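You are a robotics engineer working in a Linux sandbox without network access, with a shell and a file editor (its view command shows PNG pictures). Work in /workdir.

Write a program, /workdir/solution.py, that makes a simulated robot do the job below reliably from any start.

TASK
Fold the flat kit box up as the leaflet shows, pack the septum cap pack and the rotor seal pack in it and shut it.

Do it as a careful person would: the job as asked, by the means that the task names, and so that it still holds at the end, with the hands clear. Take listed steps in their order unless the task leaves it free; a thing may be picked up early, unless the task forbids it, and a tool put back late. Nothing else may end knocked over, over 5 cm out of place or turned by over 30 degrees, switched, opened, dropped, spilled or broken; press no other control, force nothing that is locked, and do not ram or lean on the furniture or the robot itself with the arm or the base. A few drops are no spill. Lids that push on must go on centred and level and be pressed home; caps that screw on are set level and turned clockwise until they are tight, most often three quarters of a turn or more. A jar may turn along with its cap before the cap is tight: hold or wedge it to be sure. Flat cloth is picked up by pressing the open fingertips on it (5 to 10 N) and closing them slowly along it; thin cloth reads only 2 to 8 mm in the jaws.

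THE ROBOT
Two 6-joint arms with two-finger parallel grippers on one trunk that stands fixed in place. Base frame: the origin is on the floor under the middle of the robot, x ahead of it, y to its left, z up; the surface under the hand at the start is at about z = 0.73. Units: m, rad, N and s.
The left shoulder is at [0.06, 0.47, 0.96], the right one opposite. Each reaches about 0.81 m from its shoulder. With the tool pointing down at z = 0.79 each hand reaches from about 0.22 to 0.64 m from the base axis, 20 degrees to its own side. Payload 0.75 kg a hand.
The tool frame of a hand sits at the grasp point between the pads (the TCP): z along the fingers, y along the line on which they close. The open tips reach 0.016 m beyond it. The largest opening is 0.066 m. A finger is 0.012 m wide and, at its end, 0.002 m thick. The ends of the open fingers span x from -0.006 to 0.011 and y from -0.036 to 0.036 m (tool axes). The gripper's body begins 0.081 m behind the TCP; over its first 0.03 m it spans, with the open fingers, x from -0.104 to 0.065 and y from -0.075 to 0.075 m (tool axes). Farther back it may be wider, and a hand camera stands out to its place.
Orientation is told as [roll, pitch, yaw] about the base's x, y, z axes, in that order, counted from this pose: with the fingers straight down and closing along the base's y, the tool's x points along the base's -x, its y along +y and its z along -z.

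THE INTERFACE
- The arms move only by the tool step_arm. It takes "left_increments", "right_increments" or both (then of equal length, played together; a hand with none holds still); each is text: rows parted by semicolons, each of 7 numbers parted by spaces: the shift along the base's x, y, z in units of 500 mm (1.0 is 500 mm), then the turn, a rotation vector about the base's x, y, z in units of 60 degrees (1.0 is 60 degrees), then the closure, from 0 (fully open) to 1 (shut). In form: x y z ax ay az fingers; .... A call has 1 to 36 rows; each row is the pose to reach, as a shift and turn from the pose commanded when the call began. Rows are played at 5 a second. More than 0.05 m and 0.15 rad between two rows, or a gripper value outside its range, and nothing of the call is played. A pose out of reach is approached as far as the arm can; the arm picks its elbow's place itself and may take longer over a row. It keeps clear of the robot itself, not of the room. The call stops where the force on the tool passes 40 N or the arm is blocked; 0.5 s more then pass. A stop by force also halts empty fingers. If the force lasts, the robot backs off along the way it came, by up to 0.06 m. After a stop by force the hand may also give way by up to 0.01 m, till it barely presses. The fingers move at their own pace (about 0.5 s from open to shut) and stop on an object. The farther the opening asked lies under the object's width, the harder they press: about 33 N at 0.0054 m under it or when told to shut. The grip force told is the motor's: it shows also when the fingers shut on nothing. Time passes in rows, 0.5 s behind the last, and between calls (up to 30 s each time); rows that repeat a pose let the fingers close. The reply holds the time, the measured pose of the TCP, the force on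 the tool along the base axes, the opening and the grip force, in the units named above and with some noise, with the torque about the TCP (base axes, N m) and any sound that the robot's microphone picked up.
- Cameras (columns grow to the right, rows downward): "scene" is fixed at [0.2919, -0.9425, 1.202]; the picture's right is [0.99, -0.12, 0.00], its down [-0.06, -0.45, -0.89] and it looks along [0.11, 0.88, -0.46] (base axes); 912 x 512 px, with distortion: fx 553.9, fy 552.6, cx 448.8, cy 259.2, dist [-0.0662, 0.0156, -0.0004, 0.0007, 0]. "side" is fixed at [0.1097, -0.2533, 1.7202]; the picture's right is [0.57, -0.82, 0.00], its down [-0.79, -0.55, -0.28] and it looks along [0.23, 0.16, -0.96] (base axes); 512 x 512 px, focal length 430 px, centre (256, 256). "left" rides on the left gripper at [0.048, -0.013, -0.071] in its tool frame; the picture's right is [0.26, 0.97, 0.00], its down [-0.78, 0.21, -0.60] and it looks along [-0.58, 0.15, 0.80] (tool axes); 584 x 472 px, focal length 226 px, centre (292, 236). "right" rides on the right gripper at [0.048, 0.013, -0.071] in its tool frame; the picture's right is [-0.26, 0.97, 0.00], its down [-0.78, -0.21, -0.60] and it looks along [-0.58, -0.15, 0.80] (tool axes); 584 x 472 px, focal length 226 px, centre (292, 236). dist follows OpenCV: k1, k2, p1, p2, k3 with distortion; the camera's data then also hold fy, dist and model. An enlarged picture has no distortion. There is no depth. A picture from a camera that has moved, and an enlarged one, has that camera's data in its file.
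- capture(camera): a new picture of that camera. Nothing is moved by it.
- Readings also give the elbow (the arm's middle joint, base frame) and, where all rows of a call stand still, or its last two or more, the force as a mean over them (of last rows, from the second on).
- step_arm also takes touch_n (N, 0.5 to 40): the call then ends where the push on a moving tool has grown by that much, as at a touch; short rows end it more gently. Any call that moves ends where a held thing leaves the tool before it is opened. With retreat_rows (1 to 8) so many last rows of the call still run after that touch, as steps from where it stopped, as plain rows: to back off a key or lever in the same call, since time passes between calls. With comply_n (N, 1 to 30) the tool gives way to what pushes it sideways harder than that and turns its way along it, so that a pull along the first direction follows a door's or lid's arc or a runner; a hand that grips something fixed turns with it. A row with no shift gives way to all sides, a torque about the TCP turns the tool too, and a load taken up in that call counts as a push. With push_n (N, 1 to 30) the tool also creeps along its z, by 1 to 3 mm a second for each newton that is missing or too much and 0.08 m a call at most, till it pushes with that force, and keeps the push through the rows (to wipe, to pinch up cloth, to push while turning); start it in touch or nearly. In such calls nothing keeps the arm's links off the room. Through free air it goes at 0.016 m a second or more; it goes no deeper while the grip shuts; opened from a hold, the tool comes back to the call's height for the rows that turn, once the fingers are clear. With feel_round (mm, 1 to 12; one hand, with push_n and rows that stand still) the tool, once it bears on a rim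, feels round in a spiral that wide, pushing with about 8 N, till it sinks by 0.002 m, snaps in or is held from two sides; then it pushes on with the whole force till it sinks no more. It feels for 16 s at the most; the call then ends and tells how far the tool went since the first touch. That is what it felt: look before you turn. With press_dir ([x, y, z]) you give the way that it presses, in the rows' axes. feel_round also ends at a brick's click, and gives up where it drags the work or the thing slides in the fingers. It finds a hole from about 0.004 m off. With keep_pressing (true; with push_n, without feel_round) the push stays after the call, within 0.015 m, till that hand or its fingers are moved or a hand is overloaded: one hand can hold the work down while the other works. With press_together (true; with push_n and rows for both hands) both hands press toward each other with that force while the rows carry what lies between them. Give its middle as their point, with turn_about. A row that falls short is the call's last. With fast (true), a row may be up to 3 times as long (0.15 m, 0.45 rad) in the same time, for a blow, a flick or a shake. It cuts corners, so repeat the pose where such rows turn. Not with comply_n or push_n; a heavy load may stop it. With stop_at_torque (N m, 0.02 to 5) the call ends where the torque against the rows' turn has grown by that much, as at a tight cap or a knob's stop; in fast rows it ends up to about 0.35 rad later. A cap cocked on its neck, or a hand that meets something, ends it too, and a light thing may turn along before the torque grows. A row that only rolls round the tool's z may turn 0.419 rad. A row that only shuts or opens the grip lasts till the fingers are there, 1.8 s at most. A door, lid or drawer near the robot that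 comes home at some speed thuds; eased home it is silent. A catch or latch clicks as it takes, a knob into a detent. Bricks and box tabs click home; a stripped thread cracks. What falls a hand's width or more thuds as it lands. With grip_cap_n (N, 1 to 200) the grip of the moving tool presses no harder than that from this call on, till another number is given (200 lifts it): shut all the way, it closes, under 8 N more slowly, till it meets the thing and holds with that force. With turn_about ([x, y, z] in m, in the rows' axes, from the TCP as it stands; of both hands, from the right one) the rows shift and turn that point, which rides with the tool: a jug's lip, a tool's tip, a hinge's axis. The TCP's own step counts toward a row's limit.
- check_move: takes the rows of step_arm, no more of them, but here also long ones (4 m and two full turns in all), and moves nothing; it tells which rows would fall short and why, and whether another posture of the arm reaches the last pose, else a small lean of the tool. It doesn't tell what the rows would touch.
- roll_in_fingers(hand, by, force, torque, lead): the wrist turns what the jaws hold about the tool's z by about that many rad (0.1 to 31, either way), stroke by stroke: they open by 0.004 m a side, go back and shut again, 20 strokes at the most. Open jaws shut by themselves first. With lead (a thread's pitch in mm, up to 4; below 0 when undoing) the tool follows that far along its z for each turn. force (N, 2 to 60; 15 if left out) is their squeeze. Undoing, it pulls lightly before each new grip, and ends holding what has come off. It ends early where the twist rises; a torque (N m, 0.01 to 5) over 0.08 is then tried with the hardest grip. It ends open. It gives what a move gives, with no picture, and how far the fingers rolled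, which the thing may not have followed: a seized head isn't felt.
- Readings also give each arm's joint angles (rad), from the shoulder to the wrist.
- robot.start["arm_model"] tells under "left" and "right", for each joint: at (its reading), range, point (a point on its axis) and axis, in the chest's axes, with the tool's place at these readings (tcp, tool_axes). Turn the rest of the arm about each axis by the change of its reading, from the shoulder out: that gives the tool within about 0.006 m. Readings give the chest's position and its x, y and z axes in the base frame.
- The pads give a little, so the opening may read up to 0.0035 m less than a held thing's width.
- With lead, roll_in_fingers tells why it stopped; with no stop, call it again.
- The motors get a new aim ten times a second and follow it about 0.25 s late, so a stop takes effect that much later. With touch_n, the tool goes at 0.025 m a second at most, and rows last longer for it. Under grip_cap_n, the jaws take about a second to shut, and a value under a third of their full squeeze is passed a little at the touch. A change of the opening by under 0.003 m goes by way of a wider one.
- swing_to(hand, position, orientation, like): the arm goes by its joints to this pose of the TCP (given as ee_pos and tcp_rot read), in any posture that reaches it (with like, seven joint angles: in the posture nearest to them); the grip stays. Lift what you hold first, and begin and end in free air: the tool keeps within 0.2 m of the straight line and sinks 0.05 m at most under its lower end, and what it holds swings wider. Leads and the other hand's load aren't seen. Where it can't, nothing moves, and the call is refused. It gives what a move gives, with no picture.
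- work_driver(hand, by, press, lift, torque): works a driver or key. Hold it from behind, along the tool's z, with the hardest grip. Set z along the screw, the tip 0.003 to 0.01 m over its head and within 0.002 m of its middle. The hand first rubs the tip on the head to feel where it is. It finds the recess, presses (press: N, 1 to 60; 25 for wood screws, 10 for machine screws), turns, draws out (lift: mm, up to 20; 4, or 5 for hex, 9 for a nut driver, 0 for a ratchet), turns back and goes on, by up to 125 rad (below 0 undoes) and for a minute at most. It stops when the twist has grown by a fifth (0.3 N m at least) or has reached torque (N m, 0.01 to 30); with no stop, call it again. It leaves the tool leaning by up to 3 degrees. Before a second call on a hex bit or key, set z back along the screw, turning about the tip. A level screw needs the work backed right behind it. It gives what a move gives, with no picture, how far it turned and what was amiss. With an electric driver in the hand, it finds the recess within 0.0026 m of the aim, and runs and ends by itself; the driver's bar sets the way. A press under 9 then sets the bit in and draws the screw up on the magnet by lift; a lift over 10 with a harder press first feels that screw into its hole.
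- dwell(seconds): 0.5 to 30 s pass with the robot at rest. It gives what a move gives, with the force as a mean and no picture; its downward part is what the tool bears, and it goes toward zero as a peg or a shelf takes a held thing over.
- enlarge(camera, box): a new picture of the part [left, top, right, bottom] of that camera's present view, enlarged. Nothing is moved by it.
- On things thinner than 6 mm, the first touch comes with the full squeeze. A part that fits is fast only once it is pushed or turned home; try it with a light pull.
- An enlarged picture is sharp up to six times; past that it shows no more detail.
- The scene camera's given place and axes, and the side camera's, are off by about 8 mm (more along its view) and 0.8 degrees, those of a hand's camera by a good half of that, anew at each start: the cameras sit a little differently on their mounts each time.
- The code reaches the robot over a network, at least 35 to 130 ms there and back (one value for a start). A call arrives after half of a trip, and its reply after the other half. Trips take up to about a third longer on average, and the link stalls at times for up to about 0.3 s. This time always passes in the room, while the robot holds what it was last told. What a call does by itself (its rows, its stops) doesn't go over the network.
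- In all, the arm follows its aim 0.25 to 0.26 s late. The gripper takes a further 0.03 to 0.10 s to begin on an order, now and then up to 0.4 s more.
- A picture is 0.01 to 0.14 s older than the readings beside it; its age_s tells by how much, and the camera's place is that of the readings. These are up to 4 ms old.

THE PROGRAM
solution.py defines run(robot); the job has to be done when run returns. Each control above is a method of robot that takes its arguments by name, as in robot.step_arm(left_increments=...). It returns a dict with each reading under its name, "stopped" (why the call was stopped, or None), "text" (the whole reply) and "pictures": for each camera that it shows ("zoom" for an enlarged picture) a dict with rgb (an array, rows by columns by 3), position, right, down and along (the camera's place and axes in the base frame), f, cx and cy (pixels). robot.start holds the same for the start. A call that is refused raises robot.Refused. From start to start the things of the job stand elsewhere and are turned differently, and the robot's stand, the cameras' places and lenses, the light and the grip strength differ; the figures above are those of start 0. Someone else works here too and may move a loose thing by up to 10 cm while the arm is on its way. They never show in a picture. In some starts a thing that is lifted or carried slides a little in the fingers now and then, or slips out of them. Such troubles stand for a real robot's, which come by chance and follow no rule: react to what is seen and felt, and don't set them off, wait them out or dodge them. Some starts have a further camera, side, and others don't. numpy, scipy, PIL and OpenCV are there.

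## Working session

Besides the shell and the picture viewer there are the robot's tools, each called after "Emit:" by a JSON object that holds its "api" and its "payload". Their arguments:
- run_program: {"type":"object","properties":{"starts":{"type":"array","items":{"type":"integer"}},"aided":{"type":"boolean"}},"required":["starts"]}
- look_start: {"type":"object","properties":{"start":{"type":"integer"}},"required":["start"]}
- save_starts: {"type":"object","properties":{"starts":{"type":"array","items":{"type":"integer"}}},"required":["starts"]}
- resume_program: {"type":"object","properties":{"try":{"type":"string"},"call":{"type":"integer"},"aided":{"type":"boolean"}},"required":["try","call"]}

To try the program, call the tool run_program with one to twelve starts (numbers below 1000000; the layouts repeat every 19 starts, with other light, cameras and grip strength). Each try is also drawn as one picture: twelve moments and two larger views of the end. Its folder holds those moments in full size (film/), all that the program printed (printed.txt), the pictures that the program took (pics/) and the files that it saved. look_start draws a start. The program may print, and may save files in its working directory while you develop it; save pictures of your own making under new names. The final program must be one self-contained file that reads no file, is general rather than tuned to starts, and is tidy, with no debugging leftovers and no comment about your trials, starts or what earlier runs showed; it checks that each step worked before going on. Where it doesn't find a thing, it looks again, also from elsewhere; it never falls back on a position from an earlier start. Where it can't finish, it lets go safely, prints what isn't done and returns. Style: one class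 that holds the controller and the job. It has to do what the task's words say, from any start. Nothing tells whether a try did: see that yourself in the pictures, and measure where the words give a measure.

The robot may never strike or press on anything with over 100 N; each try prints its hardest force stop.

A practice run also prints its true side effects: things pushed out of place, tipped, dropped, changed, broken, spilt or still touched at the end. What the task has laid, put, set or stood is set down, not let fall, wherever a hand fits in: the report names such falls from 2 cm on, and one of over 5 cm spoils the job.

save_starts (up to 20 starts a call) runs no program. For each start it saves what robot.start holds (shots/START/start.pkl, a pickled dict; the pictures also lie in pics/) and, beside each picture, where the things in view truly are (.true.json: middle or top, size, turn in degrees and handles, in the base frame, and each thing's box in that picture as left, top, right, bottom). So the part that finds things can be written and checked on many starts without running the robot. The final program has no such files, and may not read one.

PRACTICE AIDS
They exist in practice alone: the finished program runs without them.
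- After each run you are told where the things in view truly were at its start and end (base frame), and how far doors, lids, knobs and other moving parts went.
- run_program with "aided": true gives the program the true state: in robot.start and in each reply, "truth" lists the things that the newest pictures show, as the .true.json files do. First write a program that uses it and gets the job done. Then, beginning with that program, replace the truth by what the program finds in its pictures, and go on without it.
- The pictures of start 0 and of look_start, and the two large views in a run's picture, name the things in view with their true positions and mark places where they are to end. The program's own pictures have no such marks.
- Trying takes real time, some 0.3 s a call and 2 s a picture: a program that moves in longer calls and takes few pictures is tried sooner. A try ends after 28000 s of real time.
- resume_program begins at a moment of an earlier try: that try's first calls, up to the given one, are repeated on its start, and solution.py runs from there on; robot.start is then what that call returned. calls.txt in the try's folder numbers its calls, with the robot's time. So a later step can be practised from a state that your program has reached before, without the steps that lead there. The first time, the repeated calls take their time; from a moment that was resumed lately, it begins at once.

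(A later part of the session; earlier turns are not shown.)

View /workdir/tmp/a.png

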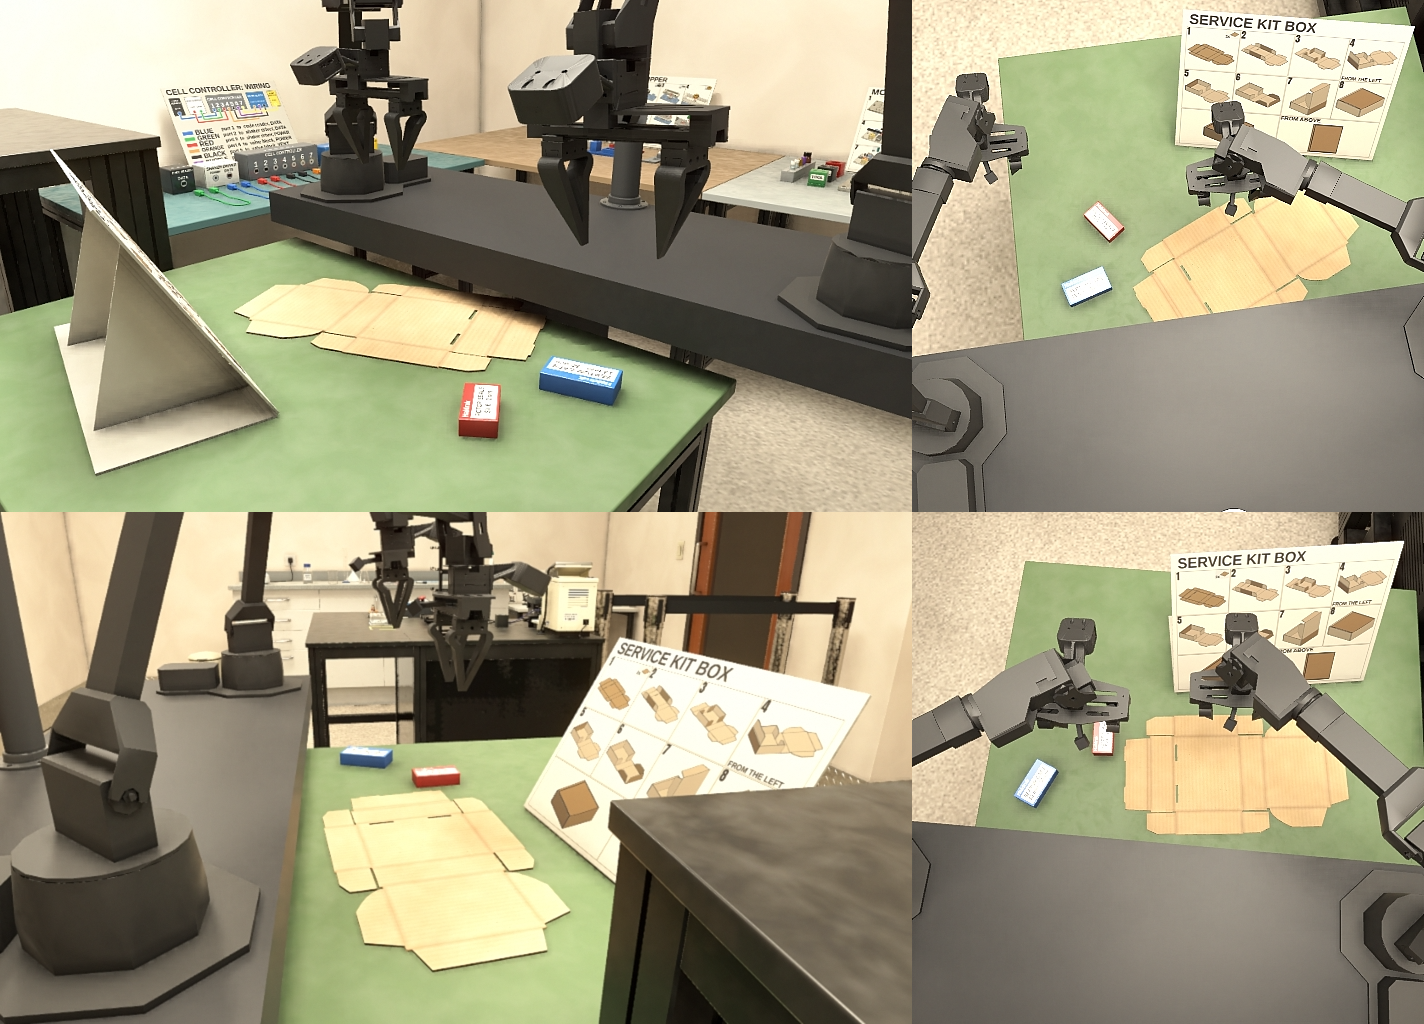

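```bash
cd /workdir; wc -l dev/*.py; cat dev/lib.py dev/box.py
```

```text
   84 dev/box.py
   21 dev/cal1.py
   33 dev/cal2.py
   99 dev/ctl.py
   34 dev/dry.py
    5 dev/id1.py
   26 dev/id2.py
   15 dev/id3.py
  176 dev/job.py
  138 dev/lib.py
   12 dev/mont.py
    7 dev/qe.py
  113 dev/sim.py
    6 dev/t1.py
   13 dev/t2.py
   10 dev/t3.py
   16 dev/topv.py
  808 total
import numpy as np, pickle, cv2, json
from scipy.spatial.transform import Rotation as Rot
R0=np.diag([-1.,1.,-1.])
def rv(v): return Rot.from_rotvec(np.asarray(v,float)).as_matrix()
def vr(R): return Rot.from_matrix(R).as_rotvec()
def rz(d): return rv([0,0,np.radians(d)])
def rx(d): return rv([np.radians(d),0,0])
def ry(d): return rv([0,np.radians(d),0])
def unit(v): v=np.asarray(v,float); return v/np.linalg.norm(v)
def tool(z,y):
    z=unit(z); y=np.asarray(y,float); y=unit(y-z*(y@z)); return np.column_stack([np.cross(y,z),y,z])
def rpy2R(a): return Rot.from_euler('xyz',a).as_matrix()@R0
def R2rpy(R): return Rot.from_matrix(R@R0).as_euler('xyz')
np.set_printoptions(precision=4,suppress=True,linewidth=200)
class Abort(Exception): pass
class Bot:
    strict=True
    def __init__(s,robot):
        s.rb=robot; s.r=robot.start; s.hist=[]; s.seen=set(); s.logf=open('log.txt','a'); s.n=0
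        s.cmd={h:s.pose(h) for h in('left','right')}
        s.g={h:(1. if s.r[h+'_gripper_width']<0.005 else 1-s.r[h+'_gripper_width']/0.066) for h in s.cmd}
        s.g={h:float(np.clip(v,0,1)) for h,v in s.g.items()}
        s.T={}; s.upd(s.r)
    def log(s,*a): print(*a,file=s.logf,flush=True)
    def upd(s,r):
        for t in r.get('truth',[]) or []: s.T[t['name'].replace('flat kit box ','')]=t
    def pose(s,h): return np.array(s.r[h+'_ee_pos']),rpy2R(s.r[h+'_tcp_rot'])
    def F(s,h): return np.array(s.r[h+'_contact_force'])
    def q(s,h): return np.array(s.r[h+'_joint angles'])
    def angles(s):
        return ' '.join(f"{''.join(w[0] for w in n.split())}={t['now']:.0f}" for n,t in sorted(s.T.items()) if 'now' in t)+f" box={s.T['flat kit box']['centre']},{s.T['flat kit box']['yaw']},{s.T['flat kit box']['tilt']}"
    def play(s,left=None,right=None,**o):
        P={h:v for h,v in(('left',left),('right',right)) if v}
        n=max(map(len,P.values()))
        P={h:list(v)+[v[-1]]*(n-len(v)) for h,v in P.items()}
        Q={h:[] for h in P}
        for i in range(n):
            A={h:(Q[h][-1][:2] if i else s.cmd[h]) for h in P}
            m=int(max(max(np.linalg.norm(P[h][i][0]-A[h][0])/.047,np.linalg.norm(vr(P[h][i][1]@A[h][1].T))/.143) for h in P))+1
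            for h in P:
                p,R,g=P[h][i]; d=vr(R@A[h][1].T); Q[h]+=[(A[h][0]+(p-A[h][0])*k/m,rv(d*k/m)@A[h][1],g) for k in range(1,m+1)]
        P=Q; n=max(map(len,P.values()))
        for a in range(0,n,36):
            kw={}
            for h,v in P.items():
                p0,Q0=s.cmd[h]
                kw[h+'_increments']=';'.join(' '.join(f'{x:.5f}' for x in[*((p-p0)/.5),*(vr(R@Q0.T)/(np.pi/3)),g]) for p,R,g in v[a:a+36])
            s.r=s.rb.step_arm(**kw,**o); s.upd(s.r); s.n+=1
            for h,v in P.items():
                p,R,g=v[a:a+36][-1]; s.g[h]=g
                s.cmd[h]=s.pose(h) if s.r['stopped'] else (p,R)
            s.hist.append(dict(r={k:v for k,v in s.r.items() if k!='pictures'},cmd=dict(s.cmd)))
            tx=' | '.join(l for l in s.r['text'].split('\n') if l and not l.startswith(('time_s','left_','right_','chest','left joints','right joints','stops so far')))
            if tx and not s.r['stopped']: s.log('  TEXT',s.n,tx[:400])
            s.hist[-1].update(n=s.n,rows={h:v[a:a+36] for h,v in P.items()},opt=o); s.save()
            if s.strict and (tx or s.r['stopped']) and 'held thing' not in tx: s.log('ABORT',s.n,s.r['stopped']); raise Abort
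            if s.r['stopped']: s.log('  stopped:',s.n,s.r['stopped'][8:70]); break
        return s.r
    def line(s,h,p=None,R=None,g=None,v=0.15,w=0.6,start=None):
        p0,Q0=start or s.cmd[h]
        p=p0 if p is None else np.asarray(p,float); R=Q0 if R is None else R; g=s.g[h] if g is None else g
        d=vr(R@Q0.T); n=int(max(1,np.ceil(np.linalg.norm(p-p0)/(v*.2)),np.ceil(np.linalg.norm(d)/(w*.2))))
        return [(p0+(p-p0)*k/n,rv(d*k/n)@Q0,g) for k in range(1,n+1)]
    def go(s,h,p=None,R=None,g=None,v=0.15,w=0.6,hold=0,**o):
        L=s.line(h,p,R,g,v,w); return s.play(**{h:L+[L[-1]]*hold},**o)
    def by(s,h,d,**o): return s.go(h,s.cmd[h][0]+np.asarray(d,float),**o)
    def fine(s,h,p,R,n=3,tol=0.001,**o):
        p=np.asarray(p,float); s.go(h,p,R,**o)
        for i in range(n):
            pm,Rm=s.pose(h); e=p-pm; E=R@Rm.T
            if np.linalg.norm(e)<tol and np.linalg.norm(vr(E))<0.015: break
            s.go(h,s.cmd[h][0]+e,E@s.cmd[h][1])
    def cap(s,c):
        r=s.rb.capture(camera=c); s.upd(r); s.n+=1; return r['pictures'][c]
    def zoom(s,c,box):
        r=s.rb.enlarge(camera=c,box=[float(b) for b in box]); s.upd(r); s.n+=1; return r['pictures']['zoom']
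    def look(s,c,P,half):
        pic=s.rb.start['pictures'].get(c) if s.rb.start.get('pictures') else None
        if pic is None:
            if not hasattr(s,'_'+c): setattr(s,'_'+c,s.cap(c))
            pic=getattr(s,'_'+c)
        u=proj(pic,P); d=(np.asarray(P)-pic['position'])@pic['along']; r=half*pic['f']/d
        H,W=pic['rgb'].shape[:2]
        return s.zoom(c,[max(0,u[0]-r),max(0,u[1]-r),min(W,u[0]+r),min(H,u[1]+r)])
    def save(s): pickle.dump(s.hist,open('hist.pkl','wb'))
def proj(pic,P):
    P=np.asarray(P,float)-pic['position']; d=P@pic['along']
    x,y=P@pic['right']/d,P@pic['down']/d
    if pic.get('dist') is not None:
        k1,k2,p1,p2,k3=pic['dist']; r=x*x+y*y; m=1+k1*r+k2*r*r+k3*r**3
        x,y=x*m+2*p1*x*y+p2*(r+2*x*x),y*m+p1*(r+2*y*y)+2*p2*x*y
    return np.stack([pic['cx']+pic['f']*x,pic['cy']+pic.get('fy',pic['f'])*y],-1)
def loadpic(png):
    J={k:(np.array(v) if isinstance(v,list) else v) for k,v in json.load(open(png.replace('.png','.json'))).items()}
    J['rgb']=cv2.imread(png)[...,::-1].copy(); return J
class Frame:
    def __init__(s,b):
        t=b.T['flat kit box']; s.o=np.array([*t['centre'][:2],0.73]); s.R=rz(t['yaw']-180)
    def p(s,x,y,z): return s.o+s.R@np.array([x,y,z])/1000
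    def d(s,*v): return s.R@np.array(v,float)
    def inv(s,p): return s.R.T@(p-s.o)*1000
    def tool(s,z,y): return s.R@tool(z,y)
TIP=np.array([0.0025,0,0.016])
def tcp(tip,R): return tip-R@TIP
def tip(b,h): p,R=b.pose(h); return p+R@TIP
def sind(a): return np.sin(np.radians(a))
def cosd(a): return np.cos(np.radians(a))
SH={'left':np.array([0.06,0.47,0.96]),'right':np.array([0.06,-0.47,0.96])}
SG={'left':-1,'right':1}
LU,LF,LW,OFF=np.hypot(.3,.06),0.3,0.1997,np.arctan2(.06,.3)
QLO=np.array([-3.054,-1.815,0.035,-3.054,-1.8326,-3.054]);QHI=np.array([3.054,1.2217,3.1067,3.054,2.199,3.054])
def Z(a): c,s=np.cos(a),np.sin(a); return np.array([[c,-s,0],[s,c,0],[0,0,1]])
def Y(a): c,s=np.cos(a),np.sin(a); return np.array([[c,0,s],[0,1,0],[-s,0,c]])
def q6(q): return np.delete(np.asarray(q,float),2) if len(q)==7 else np.asarray(q,float)
def fk(h,q,full=False):
    q=q6(q); g=SG[h]; A=Z(g*q[0]); e=SH[h]+A@Y(q[1]+OFF)@[0,0,LU]; Bm=A@Y(q[1]+q[2]); w=e+Bm@[0,0,LF]
    R=Bm@Z(g*q[3])@Y(q[4])@Z(g*q[5])
    return (w+R[:,2]*LW,R,e,w) if full else (w+R[:,2]*LW,R)
def ik(h,p,R,near=None):
    g=SG[h]; w=p-R[:,2]*LW-SH[h]; r=np.hypot(*w[:2]); D=np.linalg.norm(w)
    c=(D*D-LU*LU-LF*LF)/(2*LU*LF)
    if abs(c)>1: return None
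    bend=np.arccos(c); up=np.arctan2(r,w[2])-np.arctan2(LF*np.sin(bend),LU+LF*c)
    q1=np.arctan2(w[1],w[0]); q2=up-OFF; q3=bend+OFF
    M=(Z(q1)@Y(q2+q3)).T@R
    q5=np.arccos(np.clip(M[2,2],-1,1)); q4=np.arctan2(M[1,2],M[0,2]); q7=np.arctan2(M[2,1],-M[2,0])
    return np.array([g*q1,q2,q3,g*q4,q5,g*q7])
def margin(h,p,R):
    q=ik(h,p,R)
    return -1 if q is None else min((q-QLO).min(),(QHI-q).min())
def jac(h,q,off=np.zeros(3)):
    p,R=fk(h,q); p=p+R@off; J=np.zeros((6,6)); q=q6(q)
    for i in range(6):
        d=np.zeros(6); d[i]=1e-5; p2,R2=fk(h,q+d); J[:3,i]=(p2+R2@off-p)/1e-5; J[3:,i]=vr(R2@R.T)/1e-5
    return J
K=np.array([43,265,227,10.4,37,10.4])
def with_force(h,p,R,F):
    q=ik(h,p,R); return fk(h,q+(jac(h,q,TIP)[:3].T@np.asarray(F,float))/K)
from lib import *
from scipy import ndimage
TH=3.0
def sym(h): return h+[(-x,y) for x,y in h[::-1]]
# name: parent, hinge point, outward direction, outline (mm, flat)
PAN={'base':(None,None,None,sym([(81.5,-71.7),(81.5,71.6)]))}
PAN['front']=('base',(0,71.6),(0,1),sym([(81.5,71.6),(83,78),(83,119.8)]))
PAN['top']=('front',(0,119.8),(0,1),sym([(78.5,119.8),(78.5,126.3)]))
PAN['inner']=('top',(0,126.3),(0,1),sym([(78.5,126.3),(76,173),(63,173),(60.5,176),(29,176),(27,173)]))
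PAN['back']=('base',(0,-71.7),(0,-1),sym([(81,-119.5),(81,-71.7)]))
PAN['lid']=('back',(0,-119.5),(0,-1),sym([(77,-252.4),(77,-119.5)]))
PAN['flap']=('lid',(0,-252.4),(0,-1),sym([(60,-291),(71.5,-252.4)]))
for n,s in(('+',1),('-',-1)):
    m=lambda P:[(s*x,y) for x,y in P][::s]
    PAN['side'+n]=('base',(s*81.5,0),(s,0),m([(81.5,-68.2),(129.3,-68.2),(129.3,68.2),(81.5,68.2)]))
    PAN['fear'+n]=('side'+n,(0,68.2),(0,1),m([(84.5,68.2),(127.5,68.2),(127.5,108.5),(118,128),(84.5,128)]))
    PAN['bear'+n]=('side'+n,(0,-68.2),(0,-1),m([(84.5,-123),(117.5,-123),(127.5,-103),(127.5,-68.2),(84.5,-68.2)]))
    PAN['wing'+n]=('lid',(s*76.7,0),(s,0),m([(76.7,-245),(116,-230),(116,-169),(108,-153),(100,-141.5),(91,-132),(83,-126.5),(76.7,-126)]))
TRUE={'front':'front wall','top':'wall top','inner':'inner wall','back':'back wall','lid':'lid','flap':'lid flap'}
for n,w in(('+','left'),('-','right')): TRUE.update({'side'+n:w+' side','fear'+n:w+' front ear','bear'+n:w+' back ear','wing'+n:w+' lid wing'})
def frames(ang):
    T={'base':np.eye(4)}
    for n,(par,p,d,_) in PAN.items():
        if par is None: continue
        M=np.eye(4); R=rv(np.array([d[1],-d[0],0])*np.radians(ang.get(n,0))); o=np.array([*p,TH/2]); M[:3,:3]=R; M[:3,3]=o-R@o; T[n]=T[par]@M
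    return T
def truepose(T):
    A=[];Bv=[]
    for n,c in {'flat kit box':(0,0),'back wall':(0,-95.8),'front wall':(0,95.8),'inner wall':(0,150.3),'lid':(0,-186.4),'lid flap':(0,-272.3),'left side':(105.5,0),'right side':(-105.5,0),'left back ear':(105.5,-95.1),'right back ear':(-105.5,-95.1),'left front ear':(105.5,97.5),'right front ear':(-105.5,97.5),'left lid wing':(95,-189.3),'right lid wing':(-95,-189.3)}.items():
        if n in T: A.append(complex(*c)/1000); Bv.append(complex(*T[n]['centre'][:2]))
    A=np.array(A);Bv=np.array(Bv); r=np.sum((Bv-Bv.mean())*np.conj(A-A.mean())); r/=abs(r); o=Bv.mean()-r*A.mean()
    return np.array([o.real,o.imag,np.angle(r)])
def outline(step=4):
    from matplotlib_free import inside
def inside(poly,P):
    x,y=P[...,0],P[...,1]; c=np.zeros(x.shape,bool)
    for (a,b),(e,f) in zip(poly,poly[1:]+poly[:1]):
        if b!=f: c^=((b>y)!=(f>y))&(x<(e-a)*(y-b)/(f-b)+a)
    return c
def flat_samples(step=4):
    P=[];N=[];ID=[]
    polys=[(n,v[3]) for n,v in PAN.items()]+[('slot',[(26,63),(26,68),(63,68),(63,63)]),('slot',[(-63,63),(-63,68),(-26,68),(-26,63)])]
    for n,poly in polys:
        for k,(a,b) in enumerate(zip(poly,poly[1:]+poly[:1])):
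            a=np.array(a,float);b=np.array(b,float);L=np.linalg.norm(b-a);d=(b-a)/L;m=max(1,int(L/step))
            for t in (np.arange(m)+.5)/m:
                p=a+(b-a)*t; nn=np.array([d[1],-d[0]])
                if n=='slot' or not any(inside(v[3],p+nn*1.) for v in PAN.values()): P.append([*p,TH]);N.append([*nn,0]);ID.append((n,k))
    return np.array(P),np.array(N),ID
def classes(rgb):
    f=cv2.GaussianBlur(rgb.astype('f'),(0,0),.7)+4; R,G,Bl=f[...,0],f[...,1],f[...,2]
    a=np.log(R/G); b=np.log(G/Bl); sg=lambda x:1/(1+np.exp(-np.clip(x,-20,20)))
    green=sg((-a-.05)/.02)*sg((b-.08)/.03)*sg((G-30)/5)
    card=sg((a+.03)/.02)*sg((b-.1)/.03)*sg((R-95)/10)*sg((.55-a)/.03)
    return card,green,f
def moved(pic,x):
    E=rv(x[3:6]); q=dict(pic); q['position']=pic['position']+x[:3]
    for k in('right','down','along'): q[k]=E@pic[k]
    return q
def samp(im,uv): return cv2.remap(im,(uv[...,0]-.5).astype('f'),(uv[...,1]-.5).astype('f'),cv2.INTER_LINEAR,borderMode=cv2.BORDER_CONSTANT,borderValue=0)
FP,FN,FID=flat_samples()
def fitcam(pic,pose,sp=.012,sr=.07):
    card,green,f=classes(pic['rgb']); Rb=Z(pose[2]); o=np.array([pose[0],pose[1],.73])
    P=o+FP@Rb.T/1000; N=FN@Rb.T; x=np.zeros(6); H,W=card.shape; lum=f[...,0]
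    prior=np.array([1/sp]*3+[1/sr]*3)
    for Wd in [45,35,25,18,12,8,5,4,3,3]:
        c=moved(pic,x); dep=(P-c['position'])@c['along']; u=proj(c,P)
        T=np.cross(N,[0,0,1]); t=proj(c,P+T*1e-3)-u; n=np.stack([t[:,1],-t[:,0]],1); n/=np.linalg.norm(n,axis=1)[:,None]
        n*=np.sign(np.sum(n*(proj(c,P+N*1e-3)-u),1))[:,None]
        ok=(dep>.03)&(u[:,0]>3)&(u[:,0]<W-3)&(u[:,1]>3)&(u[:,1]<H-3)
        ts=np.arange(-Wd-14,Wd+14.1,.5); uv=u[:,None]+n[:,None]*ts[None,:,None]
        C=samp(card,uv); G=samp(green,uv); L=samp(lum,uv)
        box=lambda A,a,b:ndimage.uniform_filter1d(A,b-a,axis=1)[:,np.clip(np.arange(len(ts))+(a+b)//2,0,len(ts)-1)]
        gn=np.maximum.reduce([box(G,k,k+4) for k in(2,6,10,14,18)])
        sc=box(C,-8,-2)*(1-box(C,2,5))*gn*np.clip((box(L,-3,-1)-box(L,1,3))/(box(L,-3,-1)+10)*4,0,1)
        gr=(np.roll(L,1,1)-np.roll(L,-1,1)); sc=sc*np.clip(gr,0,None)**.5*np.exp(-.5*(ts/Wd/1.2)**2)*(np.abs(ts)<=Wd)
        k=sc.argmax(1); i=np.arange(len(k)); ok&=sc[i,k]>1
        m=u+n*ts[k][:,None]
        for it in range(3):
            res=lambda x:np.sum((proj(moved(pic,x),P[ok])-m[ok])*n[ok],1)
            r=res(x); J=np.stack([(res(x+d*1e-5)-r)/1e-5 for d in np.eye(6)],1); s=max(.6,Wd/5)
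            w=1/(1+(r/s)**2)/s**2/4
            A=J.T@(J*w[:,None])+np.diag(prior**2); x=x-np.linalg.solve(A,J.T@(w*r)+prior**2*x)
    return x,A,dict(u=proj(moved(pic,x),P),ok=ok,r=r,n=n,dep=dep)
```

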